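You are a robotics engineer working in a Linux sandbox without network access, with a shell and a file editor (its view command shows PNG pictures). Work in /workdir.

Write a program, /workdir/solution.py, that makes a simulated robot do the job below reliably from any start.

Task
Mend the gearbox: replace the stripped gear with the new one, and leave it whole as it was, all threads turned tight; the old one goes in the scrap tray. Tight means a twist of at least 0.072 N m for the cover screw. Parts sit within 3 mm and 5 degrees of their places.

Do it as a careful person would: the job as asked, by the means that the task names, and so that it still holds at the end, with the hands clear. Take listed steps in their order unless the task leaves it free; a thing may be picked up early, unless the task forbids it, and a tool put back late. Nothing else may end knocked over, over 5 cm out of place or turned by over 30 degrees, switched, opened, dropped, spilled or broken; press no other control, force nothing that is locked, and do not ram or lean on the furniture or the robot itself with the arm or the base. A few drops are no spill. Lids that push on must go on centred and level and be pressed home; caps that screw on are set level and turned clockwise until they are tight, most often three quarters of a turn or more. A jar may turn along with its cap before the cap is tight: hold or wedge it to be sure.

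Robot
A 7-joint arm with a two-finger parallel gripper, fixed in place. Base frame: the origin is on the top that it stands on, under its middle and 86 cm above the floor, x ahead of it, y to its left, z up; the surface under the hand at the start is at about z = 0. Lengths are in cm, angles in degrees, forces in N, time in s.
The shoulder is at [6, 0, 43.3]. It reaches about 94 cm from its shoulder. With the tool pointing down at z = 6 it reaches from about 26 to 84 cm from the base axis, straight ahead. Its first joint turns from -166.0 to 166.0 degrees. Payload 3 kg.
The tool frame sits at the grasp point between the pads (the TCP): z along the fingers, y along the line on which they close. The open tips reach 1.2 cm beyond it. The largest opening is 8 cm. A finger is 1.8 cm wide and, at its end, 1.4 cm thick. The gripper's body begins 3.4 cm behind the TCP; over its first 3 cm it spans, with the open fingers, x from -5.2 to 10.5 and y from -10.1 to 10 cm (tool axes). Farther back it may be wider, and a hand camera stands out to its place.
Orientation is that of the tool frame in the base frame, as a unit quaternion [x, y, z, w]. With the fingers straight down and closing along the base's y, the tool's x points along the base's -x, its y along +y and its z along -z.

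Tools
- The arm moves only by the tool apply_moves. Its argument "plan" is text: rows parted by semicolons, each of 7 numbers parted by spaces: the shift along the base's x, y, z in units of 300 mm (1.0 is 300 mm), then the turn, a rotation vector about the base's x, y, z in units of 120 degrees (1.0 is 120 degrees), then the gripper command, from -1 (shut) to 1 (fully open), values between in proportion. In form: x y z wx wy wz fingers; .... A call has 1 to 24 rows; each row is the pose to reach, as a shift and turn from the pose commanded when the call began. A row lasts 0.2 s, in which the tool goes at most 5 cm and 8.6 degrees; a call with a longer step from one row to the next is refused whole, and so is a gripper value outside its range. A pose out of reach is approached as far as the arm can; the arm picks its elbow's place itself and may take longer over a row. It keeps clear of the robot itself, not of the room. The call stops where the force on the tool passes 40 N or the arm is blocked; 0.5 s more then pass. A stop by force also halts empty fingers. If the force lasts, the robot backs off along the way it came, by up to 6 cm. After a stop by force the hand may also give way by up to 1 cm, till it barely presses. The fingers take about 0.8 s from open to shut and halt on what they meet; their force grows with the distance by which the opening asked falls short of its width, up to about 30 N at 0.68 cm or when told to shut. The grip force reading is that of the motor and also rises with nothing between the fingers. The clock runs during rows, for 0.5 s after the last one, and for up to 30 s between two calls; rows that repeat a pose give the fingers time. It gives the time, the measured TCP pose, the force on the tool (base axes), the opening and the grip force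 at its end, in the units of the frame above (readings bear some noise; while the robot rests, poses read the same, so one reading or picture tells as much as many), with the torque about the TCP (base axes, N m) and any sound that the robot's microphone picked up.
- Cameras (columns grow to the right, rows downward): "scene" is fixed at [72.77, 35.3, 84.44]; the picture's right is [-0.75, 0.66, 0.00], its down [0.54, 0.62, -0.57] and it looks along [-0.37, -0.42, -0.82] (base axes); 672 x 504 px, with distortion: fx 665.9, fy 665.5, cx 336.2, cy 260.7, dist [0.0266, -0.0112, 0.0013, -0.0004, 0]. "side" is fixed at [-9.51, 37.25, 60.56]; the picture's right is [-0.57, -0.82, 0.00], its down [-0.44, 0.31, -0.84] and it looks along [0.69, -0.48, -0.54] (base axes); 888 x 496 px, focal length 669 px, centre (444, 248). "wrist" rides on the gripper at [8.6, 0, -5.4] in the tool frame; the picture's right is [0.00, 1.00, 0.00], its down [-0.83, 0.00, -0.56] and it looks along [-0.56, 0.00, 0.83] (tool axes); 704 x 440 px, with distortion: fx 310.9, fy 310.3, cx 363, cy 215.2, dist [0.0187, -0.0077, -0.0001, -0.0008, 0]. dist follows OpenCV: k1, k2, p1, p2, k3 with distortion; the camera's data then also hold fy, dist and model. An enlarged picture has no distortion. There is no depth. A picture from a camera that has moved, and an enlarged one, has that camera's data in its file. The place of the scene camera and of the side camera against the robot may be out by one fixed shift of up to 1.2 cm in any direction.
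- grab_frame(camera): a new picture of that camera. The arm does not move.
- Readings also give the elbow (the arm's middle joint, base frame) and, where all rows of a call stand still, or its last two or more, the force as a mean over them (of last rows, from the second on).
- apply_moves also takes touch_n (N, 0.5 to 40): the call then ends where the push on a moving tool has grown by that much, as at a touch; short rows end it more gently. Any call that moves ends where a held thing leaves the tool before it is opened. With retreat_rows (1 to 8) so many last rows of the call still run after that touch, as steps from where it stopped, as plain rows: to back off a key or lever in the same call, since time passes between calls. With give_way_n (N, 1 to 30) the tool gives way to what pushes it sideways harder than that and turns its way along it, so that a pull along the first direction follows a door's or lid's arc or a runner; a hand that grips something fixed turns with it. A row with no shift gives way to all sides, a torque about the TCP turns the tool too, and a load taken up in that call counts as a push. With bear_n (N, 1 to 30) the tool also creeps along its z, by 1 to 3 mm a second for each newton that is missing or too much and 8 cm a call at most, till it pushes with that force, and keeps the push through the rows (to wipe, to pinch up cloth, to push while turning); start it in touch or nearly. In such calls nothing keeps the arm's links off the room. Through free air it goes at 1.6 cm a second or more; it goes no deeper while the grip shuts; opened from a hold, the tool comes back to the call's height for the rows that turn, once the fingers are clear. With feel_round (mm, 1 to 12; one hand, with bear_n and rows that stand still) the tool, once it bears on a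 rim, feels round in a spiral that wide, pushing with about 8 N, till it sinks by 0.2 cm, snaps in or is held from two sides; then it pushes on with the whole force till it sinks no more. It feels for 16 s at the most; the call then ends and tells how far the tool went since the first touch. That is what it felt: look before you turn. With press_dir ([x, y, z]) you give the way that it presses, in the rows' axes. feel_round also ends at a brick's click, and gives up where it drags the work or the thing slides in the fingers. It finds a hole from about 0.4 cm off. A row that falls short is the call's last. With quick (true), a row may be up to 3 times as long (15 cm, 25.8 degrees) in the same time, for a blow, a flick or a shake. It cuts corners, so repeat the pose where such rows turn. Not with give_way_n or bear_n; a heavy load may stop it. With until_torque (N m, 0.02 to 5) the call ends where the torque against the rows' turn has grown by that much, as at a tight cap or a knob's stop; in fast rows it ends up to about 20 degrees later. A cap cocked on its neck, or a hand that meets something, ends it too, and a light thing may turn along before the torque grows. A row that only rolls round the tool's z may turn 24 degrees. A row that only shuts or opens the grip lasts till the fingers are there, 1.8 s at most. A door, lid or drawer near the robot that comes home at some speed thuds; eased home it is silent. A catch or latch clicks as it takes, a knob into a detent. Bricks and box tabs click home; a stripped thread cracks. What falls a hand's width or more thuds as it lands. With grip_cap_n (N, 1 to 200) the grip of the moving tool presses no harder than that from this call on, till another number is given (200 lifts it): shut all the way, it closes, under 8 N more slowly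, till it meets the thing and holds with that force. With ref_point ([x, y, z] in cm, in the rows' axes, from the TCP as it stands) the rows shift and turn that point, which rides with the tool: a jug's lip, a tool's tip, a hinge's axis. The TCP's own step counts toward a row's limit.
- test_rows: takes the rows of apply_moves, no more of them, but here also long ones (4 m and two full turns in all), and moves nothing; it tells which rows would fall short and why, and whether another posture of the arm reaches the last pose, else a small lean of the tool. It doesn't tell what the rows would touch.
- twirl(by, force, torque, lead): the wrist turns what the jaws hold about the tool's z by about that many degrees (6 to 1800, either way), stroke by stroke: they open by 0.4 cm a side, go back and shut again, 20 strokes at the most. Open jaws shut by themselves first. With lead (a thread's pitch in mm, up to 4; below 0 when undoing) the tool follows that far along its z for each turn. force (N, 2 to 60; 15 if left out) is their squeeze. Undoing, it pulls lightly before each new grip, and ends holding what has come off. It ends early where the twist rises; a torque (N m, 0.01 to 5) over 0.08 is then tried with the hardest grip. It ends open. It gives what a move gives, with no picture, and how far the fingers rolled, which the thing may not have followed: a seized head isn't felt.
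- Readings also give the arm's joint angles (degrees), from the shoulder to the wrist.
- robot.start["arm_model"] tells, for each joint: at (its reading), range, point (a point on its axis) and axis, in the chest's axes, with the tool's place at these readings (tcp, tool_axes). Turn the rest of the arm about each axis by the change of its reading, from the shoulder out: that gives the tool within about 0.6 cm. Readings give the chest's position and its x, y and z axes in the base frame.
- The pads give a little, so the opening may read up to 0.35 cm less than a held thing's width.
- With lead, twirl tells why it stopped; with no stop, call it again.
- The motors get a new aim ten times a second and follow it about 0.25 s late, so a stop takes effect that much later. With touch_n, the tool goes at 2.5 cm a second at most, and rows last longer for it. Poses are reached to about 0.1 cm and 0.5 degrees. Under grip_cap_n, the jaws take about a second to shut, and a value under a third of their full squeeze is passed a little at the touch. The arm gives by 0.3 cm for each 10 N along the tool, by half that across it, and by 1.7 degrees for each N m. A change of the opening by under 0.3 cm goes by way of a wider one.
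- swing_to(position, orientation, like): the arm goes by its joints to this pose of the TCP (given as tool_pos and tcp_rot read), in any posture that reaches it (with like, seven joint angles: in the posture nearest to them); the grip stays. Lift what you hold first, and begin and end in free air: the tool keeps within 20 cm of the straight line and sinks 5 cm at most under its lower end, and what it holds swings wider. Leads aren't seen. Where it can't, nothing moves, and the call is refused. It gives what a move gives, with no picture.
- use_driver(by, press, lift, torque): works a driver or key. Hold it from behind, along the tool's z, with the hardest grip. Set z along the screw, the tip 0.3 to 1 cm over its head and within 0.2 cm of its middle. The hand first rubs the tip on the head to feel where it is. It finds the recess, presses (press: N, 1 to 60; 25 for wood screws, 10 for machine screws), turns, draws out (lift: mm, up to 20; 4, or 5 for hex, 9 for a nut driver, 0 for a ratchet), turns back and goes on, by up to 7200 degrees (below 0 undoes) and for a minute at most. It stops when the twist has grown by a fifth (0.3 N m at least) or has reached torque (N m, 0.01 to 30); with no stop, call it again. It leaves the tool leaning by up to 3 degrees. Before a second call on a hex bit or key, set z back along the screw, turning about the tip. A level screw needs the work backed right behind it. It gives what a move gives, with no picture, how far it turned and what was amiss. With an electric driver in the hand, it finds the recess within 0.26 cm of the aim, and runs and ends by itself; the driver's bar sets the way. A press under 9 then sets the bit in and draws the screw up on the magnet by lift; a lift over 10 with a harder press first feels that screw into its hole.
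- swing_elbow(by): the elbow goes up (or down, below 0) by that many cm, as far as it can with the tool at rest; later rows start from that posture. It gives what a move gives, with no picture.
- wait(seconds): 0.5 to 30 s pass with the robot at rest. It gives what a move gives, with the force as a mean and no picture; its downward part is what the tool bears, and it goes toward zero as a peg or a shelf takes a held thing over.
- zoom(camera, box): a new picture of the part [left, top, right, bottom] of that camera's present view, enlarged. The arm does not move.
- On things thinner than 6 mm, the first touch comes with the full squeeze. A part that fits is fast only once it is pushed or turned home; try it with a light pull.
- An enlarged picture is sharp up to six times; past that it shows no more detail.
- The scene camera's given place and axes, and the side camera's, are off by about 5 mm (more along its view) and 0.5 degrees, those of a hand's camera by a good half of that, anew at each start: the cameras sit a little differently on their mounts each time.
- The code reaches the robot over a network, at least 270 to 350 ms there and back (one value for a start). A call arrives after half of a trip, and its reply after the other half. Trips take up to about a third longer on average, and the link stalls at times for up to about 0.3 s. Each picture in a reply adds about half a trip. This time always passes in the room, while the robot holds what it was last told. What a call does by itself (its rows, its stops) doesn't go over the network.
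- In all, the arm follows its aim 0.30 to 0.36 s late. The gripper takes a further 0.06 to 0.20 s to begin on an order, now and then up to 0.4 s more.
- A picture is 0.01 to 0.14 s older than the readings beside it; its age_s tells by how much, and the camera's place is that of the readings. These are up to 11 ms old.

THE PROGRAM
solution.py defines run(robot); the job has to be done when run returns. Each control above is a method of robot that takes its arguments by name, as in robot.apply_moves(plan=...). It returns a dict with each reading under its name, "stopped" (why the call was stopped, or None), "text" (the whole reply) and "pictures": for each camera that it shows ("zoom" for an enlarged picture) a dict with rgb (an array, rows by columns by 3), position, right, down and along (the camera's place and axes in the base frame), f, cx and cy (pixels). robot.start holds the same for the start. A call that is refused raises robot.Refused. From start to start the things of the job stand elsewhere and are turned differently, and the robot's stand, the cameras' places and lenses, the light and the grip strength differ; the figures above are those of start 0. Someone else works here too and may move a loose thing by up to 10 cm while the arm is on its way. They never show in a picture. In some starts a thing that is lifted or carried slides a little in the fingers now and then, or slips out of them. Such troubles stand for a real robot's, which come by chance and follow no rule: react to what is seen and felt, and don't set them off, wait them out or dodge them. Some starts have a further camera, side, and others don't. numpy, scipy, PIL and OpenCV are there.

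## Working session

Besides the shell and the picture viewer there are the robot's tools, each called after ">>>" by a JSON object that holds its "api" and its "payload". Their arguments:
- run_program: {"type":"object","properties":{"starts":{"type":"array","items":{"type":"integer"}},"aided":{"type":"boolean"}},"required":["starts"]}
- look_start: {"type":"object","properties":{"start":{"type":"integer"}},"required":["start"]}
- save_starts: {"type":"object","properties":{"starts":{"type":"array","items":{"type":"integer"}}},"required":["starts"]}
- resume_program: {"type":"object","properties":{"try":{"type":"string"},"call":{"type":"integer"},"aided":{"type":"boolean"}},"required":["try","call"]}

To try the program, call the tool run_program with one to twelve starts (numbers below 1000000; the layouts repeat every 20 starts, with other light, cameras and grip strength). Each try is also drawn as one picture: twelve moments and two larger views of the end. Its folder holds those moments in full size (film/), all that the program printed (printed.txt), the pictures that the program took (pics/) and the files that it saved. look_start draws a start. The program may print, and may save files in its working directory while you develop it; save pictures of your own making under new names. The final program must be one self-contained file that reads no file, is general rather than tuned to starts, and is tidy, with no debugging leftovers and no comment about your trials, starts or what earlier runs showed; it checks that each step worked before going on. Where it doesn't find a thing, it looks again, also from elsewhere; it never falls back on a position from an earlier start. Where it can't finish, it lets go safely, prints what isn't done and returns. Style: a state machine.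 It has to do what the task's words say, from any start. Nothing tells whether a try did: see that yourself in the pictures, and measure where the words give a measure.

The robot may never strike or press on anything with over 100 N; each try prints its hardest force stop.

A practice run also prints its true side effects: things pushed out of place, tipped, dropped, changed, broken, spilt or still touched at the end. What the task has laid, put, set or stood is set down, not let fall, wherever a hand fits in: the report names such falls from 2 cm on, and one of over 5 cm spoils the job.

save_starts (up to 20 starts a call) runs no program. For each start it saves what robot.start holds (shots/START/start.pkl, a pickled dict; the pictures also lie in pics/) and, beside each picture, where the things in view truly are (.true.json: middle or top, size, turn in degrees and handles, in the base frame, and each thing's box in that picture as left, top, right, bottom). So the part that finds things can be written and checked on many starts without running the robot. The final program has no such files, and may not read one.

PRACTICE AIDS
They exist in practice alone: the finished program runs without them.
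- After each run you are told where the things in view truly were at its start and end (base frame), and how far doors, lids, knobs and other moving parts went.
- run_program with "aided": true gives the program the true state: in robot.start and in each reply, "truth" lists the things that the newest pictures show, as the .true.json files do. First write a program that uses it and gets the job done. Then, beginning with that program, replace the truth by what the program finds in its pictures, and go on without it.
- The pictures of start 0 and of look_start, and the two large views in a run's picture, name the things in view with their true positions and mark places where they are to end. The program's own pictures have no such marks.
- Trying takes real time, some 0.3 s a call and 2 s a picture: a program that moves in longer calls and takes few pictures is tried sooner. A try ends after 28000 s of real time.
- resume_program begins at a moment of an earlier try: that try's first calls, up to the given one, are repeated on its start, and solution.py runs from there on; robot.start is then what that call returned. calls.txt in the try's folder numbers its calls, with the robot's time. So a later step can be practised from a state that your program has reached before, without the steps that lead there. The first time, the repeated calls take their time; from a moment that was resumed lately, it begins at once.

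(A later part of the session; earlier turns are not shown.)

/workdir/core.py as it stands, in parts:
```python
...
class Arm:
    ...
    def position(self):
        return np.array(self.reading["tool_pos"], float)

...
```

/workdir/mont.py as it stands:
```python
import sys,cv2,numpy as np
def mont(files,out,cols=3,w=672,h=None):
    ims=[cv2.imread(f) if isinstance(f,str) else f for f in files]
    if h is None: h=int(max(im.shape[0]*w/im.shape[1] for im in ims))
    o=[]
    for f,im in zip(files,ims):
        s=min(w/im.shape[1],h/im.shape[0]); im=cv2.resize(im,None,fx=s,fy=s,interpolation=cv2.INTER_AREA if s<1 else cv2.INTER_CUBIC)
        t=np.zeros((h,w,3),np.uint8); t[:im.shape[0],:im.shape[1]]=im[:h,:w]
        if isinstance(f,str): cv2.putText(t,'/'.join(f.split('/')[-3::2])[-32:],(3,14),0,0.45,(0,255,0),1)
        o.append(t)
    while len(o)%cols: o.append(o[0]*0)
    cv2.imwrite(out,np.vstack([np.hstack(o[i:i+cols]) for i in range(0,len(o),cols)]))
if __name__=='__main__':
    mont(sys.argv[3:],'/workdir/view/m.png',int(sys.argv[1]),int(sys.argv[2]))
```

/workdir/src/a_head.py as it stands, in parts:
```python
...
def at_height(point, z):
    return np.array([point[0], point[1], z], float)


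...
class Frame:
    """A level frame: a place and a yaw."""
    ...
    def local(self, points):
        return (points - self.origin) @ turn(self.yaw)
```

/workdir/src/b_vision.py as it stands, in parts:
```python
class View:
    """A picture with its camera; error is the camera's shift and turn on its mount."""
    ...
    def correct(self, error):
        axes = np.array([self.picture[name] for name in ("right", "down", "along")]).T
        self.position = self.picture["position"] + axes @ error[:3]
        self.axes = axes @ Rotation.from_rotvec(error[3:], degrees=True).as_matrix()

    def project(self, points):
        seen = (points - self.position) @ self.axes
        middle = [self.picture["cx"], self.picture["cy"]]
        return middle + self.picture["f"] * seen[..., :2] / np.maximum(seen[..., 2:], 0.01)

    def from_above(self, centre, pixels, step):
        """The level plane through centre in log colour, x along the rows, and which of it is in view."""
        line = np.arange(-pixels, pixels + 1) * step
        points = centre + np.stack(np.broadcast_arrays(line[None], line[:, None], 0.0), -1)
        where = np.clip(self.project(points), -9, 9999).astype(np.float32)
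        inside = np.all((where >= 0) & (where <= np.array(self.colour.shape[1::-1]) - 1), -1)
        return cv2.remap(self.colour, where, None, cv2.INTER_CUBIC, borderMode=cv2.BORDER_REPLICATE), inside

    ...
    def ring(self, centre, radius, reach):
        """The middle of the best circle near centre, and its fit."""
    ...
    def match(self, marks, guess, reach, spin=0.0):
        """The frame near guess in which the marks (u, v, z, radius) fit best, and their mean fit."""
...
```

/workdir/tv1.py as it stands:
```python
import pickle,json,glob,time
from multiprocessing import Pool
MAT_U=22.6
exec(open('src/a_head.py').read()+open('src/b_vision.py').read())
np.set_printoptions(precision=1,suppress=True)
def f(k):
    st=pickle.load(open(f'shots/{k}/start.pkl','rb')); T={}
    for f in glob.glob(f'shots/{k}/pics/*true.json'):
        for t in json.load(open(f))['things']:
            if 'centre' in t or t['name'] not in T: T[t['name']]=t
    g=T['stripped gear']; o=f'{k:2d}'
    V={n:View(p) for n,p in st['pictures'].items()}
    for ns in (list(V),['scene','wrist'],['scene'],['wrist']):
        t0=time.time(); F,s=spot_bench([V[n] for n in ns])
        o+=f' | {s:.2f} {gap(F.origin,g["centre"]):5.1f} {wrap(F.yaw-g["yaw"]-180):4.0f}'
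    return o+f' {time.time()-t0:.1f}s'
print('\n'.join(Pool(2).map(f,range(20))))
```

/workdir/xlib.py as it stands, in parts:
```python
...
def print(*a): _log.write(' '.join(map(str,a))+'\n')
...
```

```bash
cd /workdir && cat >> src/b_vision.py <<'EOF'
def calibrate(views, bench):
    """The bench frame and the hand camera's error from the marks in several views; None if they disagree."""
    unknown = np.r_[bench.origin[:2], bench.yaw, np.zeros(6)]
    spread = np.array([0.5, 0.5, 0.5, 0.3, 0.3, 0.3])

    def apply(unknown):
        for view in views:
            view.correct(unknown[3:])
        return Frame(at_height(unknown, 0), unknown[2])

    def misfit(unknown):
        frame = apply(unknown)
        return np.concatenate([view.project(frame(*mark[:3])) - pixel for view, mark, pixel in sightings]
                              + [0.5 * unknown[3:] / spread])

    for reach, spin, scale in ((1.5, 3.0, 3.0), (0.3, 0.5, 1.0), (0.1, 0.0, 0.7)):
        bench, sightings = apply(unknown), []
        for view in views:
            marks = [mark for mark in BENCH_MARKS if view.shows(bench(*mark[:3]))]
            if len(marks) < 2:
                continue
            frame, _ = view.match(marks, bench, reach, spin)
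            for mark in marks:
                middle, fit = view.ring(frame(*mark[:3]), mark[3], 0.1 + 0.3 * reach)
                if fit > 0.2:
                    sightings.append((view, mark, view.project(middle)))
        if len(sightings) < 10:
            return None
        solution = least_squares(misfit, unknown, loss="cauchy", f_scale=scale)
        unknown = solution.x
    agreed = np.linalg.norm(solution.fun[:-6].reshape(-1, 2), axis=1) < 2.0
    if agreed.sum() < 10:
        return None
    return apply(unknown), unknown[3:]


EOF
python3 - <<'EOF'
s=open('src/b_vision.py').read()
s=s.replace('''    def from_above(''','''    def shows(self, point):
        pixel = self.project(point)
        return np.all((pixel > 10) & (pixel < np.array(self.colour.shape[1::-1]) - 10))

    def from_above(''')
open('src/b_vision.py','w').write(s)
EOF
cat > tv2.py <<'EOF'
import pickle,time
MAT_U=22.6
BENCH_MARKS=([(u,v,0.69,0.37) for u in (-9.02,9.18) for v in (-3.51,3.51)]+[(MAT_U+u,v,0.53,0.29) for u in (-6.9,6.9) for v in (-7.9,7.9)]+[(MAT_U+u,-0.8,1.85,0.28) for u in (-2,2)]+[(-3.12,0,9.8,1.08)]+[(u,0,9.0,.38) for u in (-7.3,7.3)])
exec(open('src/a_head.py').read()+open('src/b_vision.py').read())
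np.set_printoptions(precision=2,suppress=True,linewidth=200)
runs={0:([50.9,-4.9],0),5:([35.9,-4.9],0),7:([4.9,55.9],90),12:([55.9,-4.9],0)}
for k,(g,psi) in runs.items():
    S=[s for s in pickle.load(open(f'runs/005_start{k}/shots.pkl','rb')) if 'dist' not in s]
    for idx in (range(11),(1,5,9)):
        V=[View(S[i]) for i in idx]; t0=time.time()
        r=calibrate(V,Frame(np.array([*g,0])+[.4,-.5,0],psi+1.))
        print(k,r[0].origin[:2]-g,round(r[0].yaw-psi,2),r[1],f'{time.time()-t0:.1f}s')
        if len(V)==11:
            for m in BENCH_MARKS:
                o=[]
                for v in V:
                    p=r[0](*m[:3])
                    if v.shows(p):
                        q,f=v.ring(p,m[3],.2); d=r[0].local(q)-m[:3]; o.append(f'{f:.2f}({d[0]*100:.0f},{d[1]*100:.0f})')
                if k in(0,7): print('     ',m,' '.join(o))
EOF
python3 tv2.py
```

```text
0 [-0.01  0.04] 0.04 [ 0.24  0.04  0.4   0.03  0.01 -0.01] 2.5s
      (-9.02, -3.51, 0.69, 0.37) 0.59(-0,4) 0.67(2,-0) 0.00(-5,16) 0.05(23,11)
      (-9.02, 3.51, 0.69, 0.37) 0.05(-21,17) 0.00(18,22) 0.64(1,1) 0.74(-0,-0)
      (9.18, -3.51, 0.69, 0.37) 0.09(9,-23) 0.55(7,1) 0.52(8,2) 0.13(-13,-16) 0.01(9,7) 0.07(23,11) 0.68(3,3) 0.77(2,0)
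      (9.18, 3.51, 0.69, 0.37) 0.03(23,22) 0.07(-23,-1) 0.01(22,-15) 0.11(-22,14) 0.51(5,-0) 0.51(3,-2) 0.57(0,-2)
      (15.700000000000001, -7.9, 0.53, 0.29) 0.55(-0,2) 0.17(-0,23) 0.54(-8,4) 0.64(-1,2) 0.77(-2,-0) 0.78(-3,0) 0.76(-2,2)
      (15.700000000000001, 7.9, 0.53, 0.29) 0.53(1,2) 0.57(0,3) 0.04(13,-13) 0.80(-3,-0) 0.79(-1,1) 0.74(0,1)
      (29.5, -7.9, 0.53, 0.29) 0.56(-3,3) 0.69(-2,-0) 0.72(-2,0) 0.55(-0,1) 0.75(3,-1)
      (29.5, 7.9, 0.53, 0.29) 0.76(-1,-0) 0.76(-2,-0) 0.71(-2,-1) 0.60(-1,2) 0.55(3,1)
      (20.6, -0.8, 1.85, 0.28) 0.80(1,1) 0.84(-0,-1) 0.84(-1,-1) 0.78(-0,1) 0.83(3,-2)
      (24.6, -0.8, 1.85, 0.28) 0.77(-0,1) 0.82(-1,-1) 0.80(-1,-1) 0.74(-1,1) 0.80(3,-1)
      (-3.12, 0, 9.8, 1.08) 0.59(1,1) 0.59(-0,2) 0.64(-0,-0) 0.72(0,-2) 0.62(7,0) 0.53(1,-1)
      (-7.3, 0, 9.0, 0.38) 0.49(-4,0) 0.45(1,-10) 0.69(0,0) 0.75(1,1) 0.63(-1,-3)
      (7.3, 0, 9.0, 0.38) 0.31(15,-3) 0.29(9,6) 0.36(-8,-2) 0.43(4,-0) 0.42(3,-5)
0 [-0.01  0.04] 0.07 [ 0.22  0.02  0.42 -0.02  0.07 -0.02] 0.8s
5 [0.01 0.02] -0.0 [-0.3  -0.13 -0.37  0.12  0.03  0.09] 2.5s
5 [-0.    0.02] -0.01 [-0.36 -0.14 -0.37  0.11  0.15  0.15] 0.9s
7 [0.02 0.02] -0.01 [-0.22 -0.13  0.71 -0.05 -0.29 -0.01] 3.2s
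      (-9.02, -3.51, 0.69, 0.37) 0.67(1,-1) 0.72(1,-1) 0.00(-16,22) 0.03(-23,22)
      (-9.02, 3.51, 0.69, 0.37) 0.03(22,11) 0.00(22,9) 0.71(0,2) 0.77(2,1)
      (9.18, -3.51, 0.69, 0.37) 0.05(15,-22) 0.61(5,2) 0.56(6,-0) 0.15(1,-10) 0.02(8,19) 0.07(-9,-20) 0.73(1,3) 0.81(3,2) 0.81(2,3)
      (9.18, 3.51, 0.69, 0.37) 0.03(-10,22) 0.04(-23,14) 0.01(22,4) 0.12(-9,22) 0.55(5,2) 0.58(3,-1) 0.60(2,-2) 0.61(0,-2)
      (15.700000000000001, -7.9, 0.53, 0.29) 0.64(-2,-1) 0.11(-3,-7) 0.64(-2,-0) 0.76(-2,0) 0.79(-0,2) 0.80(-1,2) 0.77(1,-1)
      (15.700000000000001, 7.9, 0.53, 0.29) 0.65(-2,-1) 0.69(1,4) 0.33(-2,1) 0.80(0,-0) 0.78(-1,-0)
      (29.5, -7.9, 0.53, 0.29) 0.66(-2,-1) 0.75(-1,0) 0.77(-2,1) 0.66(6,-2) 0.80(1,0)
      (29.5, 7.9, 0.53, 0.29) 0.78(-0,0) 0.78(-0,0) 0.79(-2,1) 0.69(4,-0) 0.64(1,3)
      (20.6, -0.8, 1.85, 0.28) 0.83(-1,0) 0.86(0,-0) 0.85(-1,1) 0.78(2,-1) 0.85(-1,-0)
      (24.6, -0.8, 1.85, 0.28) 0.82(-1,-0) 0.84(-1,-0) 0.83(-1,1) 0.77(3,-1) 0.83(-1,0)
      (-3.12, 0, 9.8, 1.08) 0.59(-3,0) 0.57(-4,4) 0.64(-1,-1) 0.71(1,-3) 0.68(5,-0) 0.53(3,0)
      (-7.3, 0, 9.0, 0.38) 0.53(-8,-0) 0.46(-4,-9) 0.68(-3,1) 0.69(-1,2) 0.64(0,-1)
      (7.3, 0, 9.0, 0.38) 0.32(6,8) 0.41(-9,-1) 0.46(4,1) 0.49(3,-4)
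7 [0.02 0.03] -0.08 [-0.26 -0.14  0.72 -0.02 -0.23  0.07] 1.1s
12 [ 0. -0.] -0.01 [-0.12 -0.19  0.17 -0.04  0.09  0.08] 2.5s
12 [ 0.01 -0.  ] -0.07 [-0.11 -0.18  0.21 -0.02  0.04  0.22] 0.8s
```

```bash
cd /workdir
cat > tv3.py <<'EOF'
import pickle,time
MAT_U=22.6
exec(open('src/a_head.py').read()+open('src/b_vision.py').read())
from mont import mont
np.set_printoptions(precision=2,suppress=True,linewidth=200)
he={0:np.array([.236,.044,.39,.03,.03,.03]),7:np.array([-.22,-.13,.7,-.05,-.27,0])}
def load(r,k=0): return [View(s,he[k]) for s in pickle.load(open(f'runs/{r}_start{k}/shots.pkl','rb')) if 'dist' not in s]
def scan(tag,V,P,zs,rs):
    print(tag)
    for z in zs:
      for r in rs:
        o=[]
        for v in V:
            if v.shows(np.array([*P,z])) and v.position[2]<40:
                q,f=v.ring(np.array([*P,z]),r,.5); d=q[:2]-P; o.append(f'{f:.2f}({d[0]*100:3.0f},{d[1]*100:3.0f})')
        print('  ',z,r,' '.join(o))
V=load('005')[6:]+load('011')[4:5]
scan('new rim',V,np.array([69.91,-.39]),[1.79],[2.05,2.1,2.15,2.2])
scan('new pinion',V,np.array([69.91,-.39]),[2.62],[.2,.5,.56,.62])
V=load('009')
print([v.position.round(0).tolist() for v in V])
scan('brass rim',V[-3:-1],np.array([59.0,5.15]),[2.0,2.2],[2.35,2.42,2.5])
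scan('brass top',V[-3:-1],np.array([59.0,5.15]),[5.6],[.42,.5])
V=load('005')[:6]
scan('brass top',V,np.array([47.78,-4.88]),[11.2],[.42,.5])
V=load('009')[6:7]+load('014')[1:2]
scan('bush',V,np.array([70.5,-10.33]),[3.6],[.5,.57,1.03,1.1])
scan('head',V,np.array([66.25,-10.35]),[2.8,2.7],[.33,.38,.42])
scan('head',V,np.array([80.9,-10.2]),[2.8,2.7],[.33,.38,.42])
EOF
python3 tv3.py
```

```text
new rim
   1.79 2.05 0.58( -1,  1) 0.61( -2,  2) 0.58( -2,  4) 0.53(  2,  8) 0.52(  2, 10) 0.53(  5,  2)
   1.79 2.1 0.74( -2,  2) 0.77( -3,  2) 0.74( -2,  4) 0.70(  1,  8) 0.70(  1, 10) 0.70(  4,  2)
   1.79 2.15 0.83( -2,  2) 0.84( -3,  2) 0.83( -3,  4) 0.80(  0,  8) 0.80(  1, 10) 0.79(  4,  2)
   1.79 2.2 0.87( -2,  3) 0.88( -3,  2) 0.88( -3,  4) 0.85( -0,  7) 0.85(  1,  9) 0.83(  4,  2)
new pinion
   2.62 0.2 0.82( -1,  3) 0.85( -3,  2) 0.85( -3,  4) 0.80( -1,  6) 0.82(  0,  7) 0.57(  1,  1)
   2.62 0.5 0.25(  2, 47) 0.23( 28,-13) 0.27(-12,-28) 0.24(-42,-50) 0.15(-40,-52) 0.17(  8,-28)
   2.62 0.56 0.33(  8, 40) 0.29( 34, -1) 0.25(  6,-34) 0.22(-45,-20) 0.14( -2, 43) 0.15( 29,-21)
   2.62 0.62 0.30( 11, 42) 0.29( 39, -6) 0.27( -2,-38) 0.26(-41,-13) 0.16( -1,-35) 0.14(-53,-10)
[[60.0, -13.0, 17.0], [41.0, -13.0, 17.0], [48.0, 3.0, 15.0], [48.0, 3.0, 19.0], [-9.0, 37.0, 60.0], [71.0, -2.0, 9.0], [71.0, -2.0, 13.0], [51.0, 3.0, 19.0], [39.0, -4.0, 19.0], [-9.0, 37.0, 60.0], [50.0, 6.0, 11.0], [50.0, 6.0, 13.0], [43.0, -5.0, 18.0], [51.0, 3.0, 18.0]]
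brass rim
   2.0 2.35 0.33(-47,  1)
   2.0 2.42 0.39( 17, -0)
   2.0 2.5 0.53( 18, -0)
   2.2 2.35 0.36(-30, 28)
   2.2 2.42 0.48(  2,  1)
   2.2 2.5 0.60(-17, -1)
brass top
   5.6 0.42 0.33(-12, -1)
   5.6 0.5 0.38( -3, -2)
brass top
   11.2 0.42 0.36(-13,  1) 0.52( -0,  7) 0.52(  0,  5) 0.44(  3,  9) 0.57(  1,  1) 0.36( -2, 18)
   11.2 0.5 0.57( -6,  3) 0.49(  0, -4) 0.65(  2, -2) 0.79( -1,  2) 0.63(  3,  6) 0.48(  1,  9)
bush
   3.6 0.5 0.76(  2, -7) 0.79( -3, -1)
   3.6 0.57 0.70(  8, -9) 0.70(  2, -6)
   3.6 1.03 0.75(  6, -9) 0.75(  0, -2)
   3.6 1.1 0.81(  2, -4) 0.80( -3,  2)
head
   2.8 0.33 0.57(  7, -1) 0.56(  1, -0)
   2.8 0.38 0.42(  2,  0) 0.37( -5,  1)
   2.8 0.42 0.46( 10, 10) 0.45(  4, 12)
   2.7 0.33 0.58(  3,-10) 0.57( -5,-10)
   2.7 0.38 0.44( -3, -9) 0.39( -9, -9)
   2.7 0.42 0.46(  6,  2) 0.44( -1,  3)
head
   2.8 0.33 0.44( -0,-12) 0.43( 13, -7)
   2.8 0.38 0.29(-16,  2) 0.37(-42, 33)
   2.8 0.42 0.37(-11, -4) 0.29(-39, 34)
   2.7 0.33 0.45(  9,-21) 0.43( 25,-17)
   2.7 0.38 0.29( 12,-23) 0.36(-30, 24)
   2.7 0.42 0.35( -1, -6) 0.31(-27, 25)
```

```bash
cd /workdir && ls -la . src && cat core.py dbg.py
```

```text
.:
total 112
drwxr-xr-x  8 agent agent  4096 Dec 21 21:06 .
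drwxr-xr-x 22 root  root   4096 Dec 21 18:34 ..
-rw-r--r--  1 agent agent  7556 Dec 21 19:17 core.py
-rw-r--r--  1 agent agent  1963 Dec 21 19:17 dbg.py
-rw-r--r--  1 agent agent  1737 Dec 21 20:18 e.py
-rw-r--r--  1 agent agent  2144 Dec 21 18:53 geo.py
-rw-r--r--  1 agent agent   442 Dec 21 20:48 he005.pkl
-rw-r--r--  1 agent agent  1469 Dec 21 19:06 kin.py
-rw-r--r--  1 agent agent   815 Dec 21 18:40 mont.py
drwxr-xr-x  2 agent agent  4096 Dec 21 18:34 pics
drwxr-xr-x 45 agent agent  4096 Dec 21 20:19 runs
drwxr-xr-x 22 agent agent  4096 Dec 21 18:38 shots
-rw-r--r--  1 agent agent 11256 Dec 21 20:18 solution.py
drwxr-xr-x  2 agent agent  4096 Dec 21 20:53 src
drwxr-xr-x  3 agent agent  4096 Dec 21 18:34 start0
-rw-r--r--  1 agent agent  1229 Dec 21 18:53 t1.py
-rw-r--r--  1 agent agent  3031 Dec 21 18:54 t2.py
-rw-r--r--  1 agent agent   808 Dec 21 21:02 tv1.py
-rw-r--r--  1 agent agent  1198 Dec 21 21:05 tv2.py
-rw-r--r--  1 agent agent  1385 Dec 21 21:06 tv3.py
drwxr-xr-x  2 agent agent  4096 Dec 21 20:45 view
-rw-r--r--  1 agent agent  6307 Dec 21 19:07 xlib.py

src:
total 24
drwxr-xr-x 2 agent agent 4096 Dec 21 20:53 .
drwxr-xr-x 8 agent agent 4096 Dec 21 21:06 ..
-rw-r--r-- 1 agent agent 1322 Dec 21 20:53 a_head.py
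-rw-r--r-- 1 agent agent 8308 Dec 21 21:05 b_vision.py
import cv2
import numpy as np
from scipy.optimize import least_squares
from scipy.spatial.transform import Rotation

UP = np.array([0.0, 0.0, 1.0])
FINGERS_DOWN = np.diag([-1.0, 1.0, -1.0])
WRIST_MIDDLE = -45.0     # middle of joint 7's range
WRIST_SHARE = 0.85       # part of a roll that joint 7 takes
ELBOW_LEAN = 25.0


class Trouble(Exception):
    """A step did not go as planned."""


def turn(degrees):
    return Rotation.from_rotvec(UP * degrees, degrees=True).as_matrix()


def wrap(degrees, period=360.0):
    return (degrees + period / 2) % period - period / 2


def heading(vector):
    return np.degrees(np.arctan2(vector[1], vector[0]))


class Arm:
    """Moves of the upright tool, given as absolute positions and yaws."""

    def __init__(self, robot):
        self.robot = robot
        self.model = robot.start.get("arm_model")
        self.reading = robot.start
        self.opening = robot.start["gripper_width"]
        self.yaw = 0.0
        self.take_measured_aim()

    @property
    def position(self):
        return np.array(self.reading["tool_pos"], float)

    @property
    def axes(self):
        return Rotation.from_quat(self.reading["tcp_rot"]).as_matrix()

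    @property
    def width(self):
        return self.reading["gripper_width"]

    @property
    def wrist(self):
        return self.reading["joint angles"][6]

    def take_measured_aim(self):
        self.aim, self.aim_axes = self.position, self.axes
        self.yaw += wrap(heading(-self.axes[:, 0]) - self.yaw)

    def follow(self, rows, **options):
        """Runs rows of (position, yaw, opening); gives why they stopped, if they did."""
        plan = []
        for position, yaw, opening in rows:
            spin = Rotation.from_matrix(turn(yaw) @ FINGERS_DOWN @ self.aim_axes.T).as_rotvec(degrees=True)
            if abs(spin[2] - (yaw - self.yaw)) > 180:
                spin *= 1 - 360 / np.linalg.norm(spin)
            numbers = [*(position - self.aim) / 30, *spin / 120, np.clip(opening / 4 - 1, -1, 1)]
            plan.append(" ".join(f"{number:.5f}" for number in numbers))
        self.reading = self.robot.apply_moves(plan=";".join(plan), **options)
        stopped = self.reading["stopped"]
        short = any(key.startswith("out of reach") for key in self.reading)
        goal, yaw, self.opening = rows[-1]
        if stopped and "as was asked" in stopped and abs(yaw - self.yaw) < 1:
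            way = (goal - self.aim) / np.linalg.norm(goal - self.aim)
            self.aim = self.aim + way * (way @ (self.position - self.aim))
        elif stopped or short or "bear_n" in options:
            self.yaw = (self.yaw + yaw) / 2
            self.take_measured_aim()
        else:
            self.aim, self.yaw, self.aim_axes = np.array(goal, float), yaw, turn(yaw) @ FINGERS_DOWN
        return "out of reach" if short and not stopped else stopped

    def line(self, goal, yaw, step, start=None):
        start, start_yaw = start or (self.aim, self.yaw)
        count = int(max(1, np.ceil(np.linalg.norm(goal - start) / step), np.ceil(abs(yaw - start_yaw) / 7.5)))
        return [(start + (goal - start) * part, start_yaw + (yaw - start_yaw) * part, self.opening)
                for part in np.arange(1, count + 1) / count]

    def move(self, *goals, yaw=None, step=3.5):
        """Goes through free air by straight lines; the yaw changes along the last one."""
        rows, start = [], (self.aim, self.yaw)
        for index, goal in enumerate(goals, 1):
            end_yaw = yaw if yaw is not None and index == len(goals) else self.yaw
            rows += self.line(np.array(goal, float), end_yaw, step, start)
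            start = rows[-1][:2]
        rows.append(rows[-1])
        for first in range(0, len(rows), 24):
            stopped = self.follow(rows[first:first + 24])
            if stopped:
                raise Trouble(f"a move was stopped: {stopped}")
        if np.linalg.norm(self.reading["force"]) < 2.0:
            self.aim += 0.3 * (self.position - self.aim)

    def rise_to(self, z, step=2.0):
        self.move([*self.aim[:2], z], step=step)

    def settle(self, goal, within=0.05, tries=4):
        """Corrects until the measured position is close above the goal."""
        for _ in range(tries):
            error = goal - self.position
            if np.linalg.norm(error[:2]) <= within:
                return
            self.move(goal + 0.4 * error * [1, 1, 0])

    def press_to(self, z, force, step=0.15):
        """Goes straight up or down to z; gives whether it touched something before."""
        rows = self.line(np.array([*self.aim[:2], z]), self.yaw, max(step, abs(z - self.aim[2]) / 23))
        stopped = self.follow(rows, touch_n=force)
        if stopped and "as was asked" not in stopped:
            raise Trouble(f"a careful move was stopped: {stopped}")
        return bool(stopped)

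    def roll(self, yaw, climb=0.0, **options):
        """Turns about the tool's own axis; gives why it stopped, if it did."""
        count = int(max(1, np.ceil(abs(yaw - self.yaw) / 22)))
        return self.follow([(self.aim + UP * climb * part, self.yaw + (yaw - self.yaw) * part, self.opening)
                            for part in np.arange(1, count + 1) / count], **options)

    def yaw_for_wrist(self, angle):
        return self.yaw + (self.wrist - angle) / WRIST_SHARE

    def easy_yaw(self, yaw):
        """The same direction, by the turn that keeps joint 7 nearest to its middle."""
        middle = self.yaw_for_wrist(WRIST_MIDDLE)
        return middle + wrap(yaw - middle)

    def jaws(self, opening):
        self.follow([(self.aim, self.yaw, opening)] * 2)
        self.opening = opening

    def chain(self, angles):
        """The tool's position and axes and the joints' places at these joint angles."""
        axes, origin, joints = np.eye(3), np.array(self.reading["chest position"], float), []
        for angle, at, point, axis in zip(angles, self.model["at"], self.model["point"], self.model["axis"]):
            joints.append(origin + axes @ point)
            step = Rotation.from_rotvec((angle - at) * np.array(axis), degrees=True).as_matrix()
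            origin = origin + axes @ (point - step @ point)
            axes = axes @ step
        return origin + axes @ self.model["tcp"], axes @ np.array(self.model["tool_axes"]).T, joints

    def elbow_lean(self, angles):
        joints = self.chain(angles)[2]
        reach, elbow = joints[5] - joints[0], joints[3] - joints[0]
        left = np.cross(UP, reach)
        over = np.cross(reach, left)
        return np.degrees(np.arctan2(elbow @ left / np.linalg.norm(left), elbow @ over / np.linalg.norm(over)))

    def take_posture(self, position, yaw):
        """Swings to a pose with the elbow leaning to the left, clear of the singular postures."""
        axes = turn(yaw) @ FINGERS_DOWN

        def misfit(angles):
            at, at_axes, _ = self.chain(angles)
            return np.r_[at - position, 30 * Rotation.from_matrix(at_axes @ axes.T).as_rotvec(),
                         0.1 * (self.elbow_lean(angles) - ELBOW_LEAN)]

        guess = [heading(position - self.reading["chest position"]) + 50, 30, -40, 130, 50, 30, WRIST_MIDDLE]
        angles = least_squares(misfit, guess, bounds=np.array(self.model["range"]).T).x
        self.reading = self.robot.swing_to(position=[float(x) for x in position], like=angles.tolist(),
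                                           orientation=Rotation.from_matrix(axes).as_quat().tolist())
        self.yaw = yaw
        self.take_measured_aim()

import pickle
np.set_printoptions(precision=2,suppress=True,linewidth=160)
_log=open('log.txt','w',buffering=1)
def log(*a): _log.write(' '.join(map(str,a))+'\n')
_SKIP=('clock','tool_pos','tcp_rot','force','ft_torque','gripper_width','finger_force','text','truth','pictures','joint angles','elbow','chest position','chest axes','arm_model',"joints allow a turn about the tool's z of",'stops so far')
def say(a,tag='',*names):
    l=a.reading; log(tag,'t',l['clock'],'p',l['tool_pos'],'aim',(a.aim-a.position).round(2),'yaw %.0f'%a.yaw,'j7',a.wrist,'F',l['force'],'Tz',l['ft_torque'][2],'w',l['gripper_width'],(l['stopped'] or '').split('; the comm')[0][-60:],{k:v for k,v in l.items() if not k.startswith('stopped') and k not in _SKIP} or '')
    for t in l.get('truth',[]):
        if 'centre' in t and any(n in t['name'] for n in names): log('      ',t['name'],t['centre'],'yaw',t['yaw'],'tilt',t['tilt'],t['foot_top_z'])
SHOTS=[]
_c={}
def zoom_at(a,P,size,cam='wrist'):
    if cam not in _c: _c[cam]=(a.robot.grab_frame(camera=cam)['pictures'][cam],a.position,a.axes)
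    c,p0,R0=_c[cam]; C=np.array([c['right'],c['down'],c['along']]).T; t=c['position']
    if cam=='wrist': C=a.axes@R0.T@C; t=a.position+a.axes@R0.T@(t-p0)
    q=C.T@(np.array(P)-t); u=c['cx']+c['f']*q[0]/q[2]; v=c['cy']+c['f']*q[1]/q[2]
    H,W=c['rgb'].shape[:2]; hw=min(W/2,max(c['f']*size/q[2]/2,W/12)); hh=hw*H/W
    u=np.clip(u,hw,W-hw); v=np.clip(v,hh,H-hh)
    r=a.robot.zoom(camera=cam,box=[int(u-hw),int(v-hh),int(u+hw),int(v+hh)]); SHOTS.append(r['pictures']['zoom'])
    if 'truth' in r: a.reading['truth']=r['truth']
def dump(): pickle.dump(SHOTS,open('shots.pkl','wb'))
def frame_of(robot):
    T={t['name']:t for t in robot.grab_frame(camera='scene')['truth']+robot.start['truth'] if 'centre' in t}
    b=T['black gear']; psi=0 if abs(b['centre'][1]+4.9)<.3 else 90
    G=np.array(b['centre'])-turn(psi)@[2.8,0,0]; G[2]=0
    return (lambda u,v,z:G+turn(psi)@[u,v,z]),psi,T
```

```bash
cd /workdir && cat src/a_head.py src/b_vision.py
```

```text
"""Mends the gearbox: the stripped gear goes to the scrap tray and the new one takes its place.

Lengths are in cm, angles in degrees, forces in N and torques in N m. The bench frame has its
origin on the table under the gearbox's middle pin, u towards the parts mat and v to the left.
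"""
from dataclasses import dataclass

import cv2
import numpy as np
from scipy.optimize import least_squares
from scipy.spatial.transform import Rotation

UP = np.array([0.0, 0.0, 1.0])


class Trouble(Exception):
    """A step did not go as planned."""


def turn(degrees):
    return Rotation.from_rotvec(UP * degrees, degrees=True).as_matrix()


def wrap(degrees, period=360.0):
    return (degrees + period / 2) % period - period / 2


def heading(vector):
    return np.degrees(np.arctan2(vector[1], vector[0]))


def at_height(point, z):
    return np.array([point[0], point[1], z], float)


def gap(first, second):
    """The distance between two points, seen from above."""
    return np.hypot(first[0] - second[0], first[1] - second[1])


@dataclass
class Frame:
    """A level frame: a place and a yaw."""
    origin: np.ndarray
    yaw: float

    def __call__(self, u, v, z=0.0):
        return self.origin + turn(self.yaw) @ [u, v, z]

    def local(self, points):
        return (points - self.origin) @ turn(self.yaw)


class View:
    """A picture with its camera; error is the camera's shift and turn on its mount."""

    def __init__(self, picture, error=np.zeros(6)):
        self.picture = picture
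        self.colour = np.log(picture["rgb"].astype(np.float32) + 12)
        self.correct(error)

    def correct(self, error):
        axes = np.array([self.picture[name] for name in ("right", "down", "along")]).T
        self.position = self.picture["position"] + axes @ error[:3]
        self.axes = axes @ Rotation.from_rotvec(error[3:], degrees=True).as_matrix()

    def project(self, points):
        seen = (points - self.position) @ self.axes
        middle = [self.picture["cx"], self.picture["cy"]]
        return middle + self.picture["f"] * seen[..., :2] / np.maximum(seen[..., 2:], 0.01)

    def shows(self, point):
        pixel = self.project(point)
        return np.all((pixel > 10) & (pixel < np.array(self.colour.shape[1::-1]) - 10))

    def from_above(self, centre, pixels, step):
        """The level plane through centre in log colour, x along the rows, and which of it is in view."""
        line = np.arange(-pixels, pixels + 1) * step
        points = centre + np.stack(np.broadcast_arrays(line[None], line[:, None], 0.0), -1)
        where = np.clip(self.project(points), -9, 9999).astype(np.float32)
        inside = np.all((where >= 0) & (where <= np.array(self.colour.shape[1::-1]) - 1), -1)
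        return cv2.remap(self.colour, where, None, cv2.INTER_CUBIC, borderMode=cv2.BORDER_REPLICATE), inside

    def tint(self, image, weights):
        """A mix of the log colours, counted from the picture's usual one."""
        return image @ weights - np.median(self.colour @ weights)

    def ring_map(self, centre, radius, pixels, step):
        """How well a level circle fits the picture's edges at each place round centre, from 0 to 1."""
        half = int(radius / step) + 5
        blur = max(1.2, 0.045 * radius / step)
        image, inside = self.from_above(centre, pixels + half, step)
        image = cv2.GaussianBlur(image, (0, 0), blur)
        slope = cv2.Sobel(image, cv2.CV_32F, 1, 0) + 1j * cv2.Sobel(image, cv2.CV_32F, 0, 1)
        strength = np.linalg.norm(slope, axis=-1)
        edges = inside * (slope ** 2).sum(-1) / (strength + 0.25 / blur) ** 2
        line = np.arange(-half, half + 1)
        offset = line[None] + 1j * line[:, None]
        weight = np.exp(-0.5 * ((abs(offset) - radius / step) / 1.2) ** 2)
        ring = weight / weight.sum() * np.exp(2j * np.angle(offset))
        return sum(cv2.matchTemplate(part(edges).astype("f"), part(ring).astype("f"), cv2.TM_CCORR)
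                   for part in (np.real, np.imag))

    def ring(self, centre, radius, reach):
        """The middle of the best circle near centre, and its fit."""
        step = max(0.015, radius / 60)
        pixels = int(reach / step) + 2
        fit = self.ring_map(centre, radius, pixels, step)
        row, column = np.add(np.unravel_index(fit[1:-1, 1:-1].argmax(), np.subtract(fit.shape, 2)), 1)
        shift = [np.clip((a - c) / min(2 * (a - 2 * b + c), -1e-9), -1, 1)
                 for a, b, c in (fit[row, column - 1:column + 2], fit[row - 1:row + 2, column])]
        return centre + step * np.array([column + shift[0] - pixels, row + shift[1] - pixels, 0]), fit[row, column]

    def match(self, marks, guess, reach, spin=0.0):
        """The frame near guess in which the marks (u, v, z, radius) fit best, and their mean fit."""
        step = 0.03 if reach < 3 else 0.05
        pixels = int(reach / step)
        arm = max(np.hypot(u, v) for u, v, _, _ in marks)
        margin = int(arm * min(2, np.radians(spin)) / step) + 1
        maps = [self.ring_map(guess(*mark[:3]), mark[3], pixels + margin, step) for mark in marks]
        best = guess, -1.0
        for angle in np.linspace(-spin, spin, 2 * int(np.radians(spin) * arm / step / 1.5) + 1):
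            frame, total = Frame(guess.origin, guess.yaw + angle), 0
            for mark, fit in zip(marks, maps):
                column, row, _ = np.rint((frame(*mark[:3]) - guess(*mark[:3])) / step).astype(int) + margin
                total = total + fit[row:row + 2 * pixels + 1, column:column + 2 * pixels + 1] / len(marks)
            if total.max() > best[1]:
                best = Frame(peak(total, guess.origin, step), frame.yaw), total.max()
        return best


def peak(scores, centre, step):
    row, column = np.subtract(np.unravel_index(scores.argmax(), scores.shape), len(scores) // 2)
    return centre + step * np.array([column, row, 0])


def match_patches(patches, centre, step, yaws):
    """The frame in which all rectangles (shade map, middle u, half length, half width) fit best, and the fit."""
    half = int(max(np.hypot(abs(u) + length, width) + 4 for _, u, length, width in patches) / step)
    line = np.arange(-half, half + 1) * step
    best = None, -1.0
    for yaw in yaws:
        local = (line[None] + 1j * line[:, None]) * np.exp(-1j * np.radians(yaw))
        total = 1
        for shade, u, length, width in patches:
            outside = np.maximum(abs(local.real - u) - length, abs(local.imag) - width)
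            body, band = outside <= 0, (outside > 0) & (outside < 2.5)
            shape = (body / body.sum() - band / band.sum()).astype("f")
            fit = cv2.filter2D(shade.astype("f"), -1, shape, borderType=cv2.BORDER_CONSTANT)
            total = total * np.maximum(fit, 0) ** (1 / len(patches))
        if total.max() > best[1]:
            best = Frame(peak(total, at_height(centre, 0), step), float(yaw)), total.max()
    return best


def spot_bench(views, reach=92):
    """The bench frame, roughly, from the dark mat and the gearbox's blue base; and the fit."""
    step, dark, blue, count = 0.7, 0, 0, 0.01
    pixels = int(reach / step)
    near = np.hypot(*np.mgrid[-pixels:pixels + 1, -pixels:pixels + 1]) < pixels
    for view in views:
        image, inside = view.from_above(0.4 * UP, pixels, step)
        light = image.mean(-1)
        around = cv2.morphologyEx(light, cv2.MORPH_CLOSE, np.ones((31, 31), np.uint8))
        dark = dark + near * inside * np.clip((around - light) / 0.5, 0, 1)
        blue = blue + near * inside * np.clip((view.tint(image, [-1, 0, 1]) - 0.15) / 0.2, 0, 1)
        count = count + inside
    patches = [(dark / count, MAT_U, 7.7, 8.7), (blue / count, 0, 9.9, 4.3)]
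    return match_patches(patches, np.zeros(3), step, range(-180, 180, 3))


def spot_tray(view, centre, reach):
    """The red tray's frame and the fit."""
    step = 0.25
    image, inside = view.from_above(at_height(centre, 1.4), int(reach / step), step)
    red = inside * np.clip((view.tint(image, [1, -2, 1]) - 0.15) / 0.15, 0, 1)
    return match_patches([(red, 0, 6.3, 4.8)], centre, step, range(-90, 90, 3))


def calibrate(views, bench):
    """The bench frame and the hand camera's error from the marks in several views; None if they disagree."""
    unknown = np.r_[bench.origin[:2], bench.yaw, np.zeros(6)]
    spread = np.array([0.5, 0.5, 0.5, 0.3, 0.3, 0.3])

    def apply(unknown):
        for view in views:
            view.correct(unknown[3:])
        return Frame(at_height(unknown, 0), unknown[2])

    def misfit(unknown):
        frame = apply(unknown)
        return np.concatenate([view.project(frame(*mark[:3])) - pixel for view, mark, pixel in sightings]
                              + [0.5 * unknown[3:] / spread])

    for reach, spin, scale in ((1.5, 3.0, 3.0), (0.3, 0.5, 1.0), (0.1, 0.0, 0.7)):
        bench, sightings = apply(unknown), []
        for view in views:
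            marks = [mark for mark in BENCH_MARKS if view.shows(bench(*mark[:3]))]
            if len(marks) < 2:
                continue
            frame, _ = view.match(marks, bench, reach, spin)
            for mark in marks:
                middle, fit = view.ring(frame(*mark[:3]), mark[3], 0.1 + 0.3 * reach)
                if fit > 0.2:
                    sightings.append((view, mark, view.project(middle)))
        if len(sightings) < 10:
            return None
        solution = least_squares(misfit, unknown, loss="cauchy", f_scale=scale)
        unknown = solution.x
    agreed = np.linalg.norm(solution.fun[:-6].reshape(-1, 2), axis=1) < 2.0
    if agreed.sum() < 10:
        return None
    return apply(unknown), unknown[3:]
```

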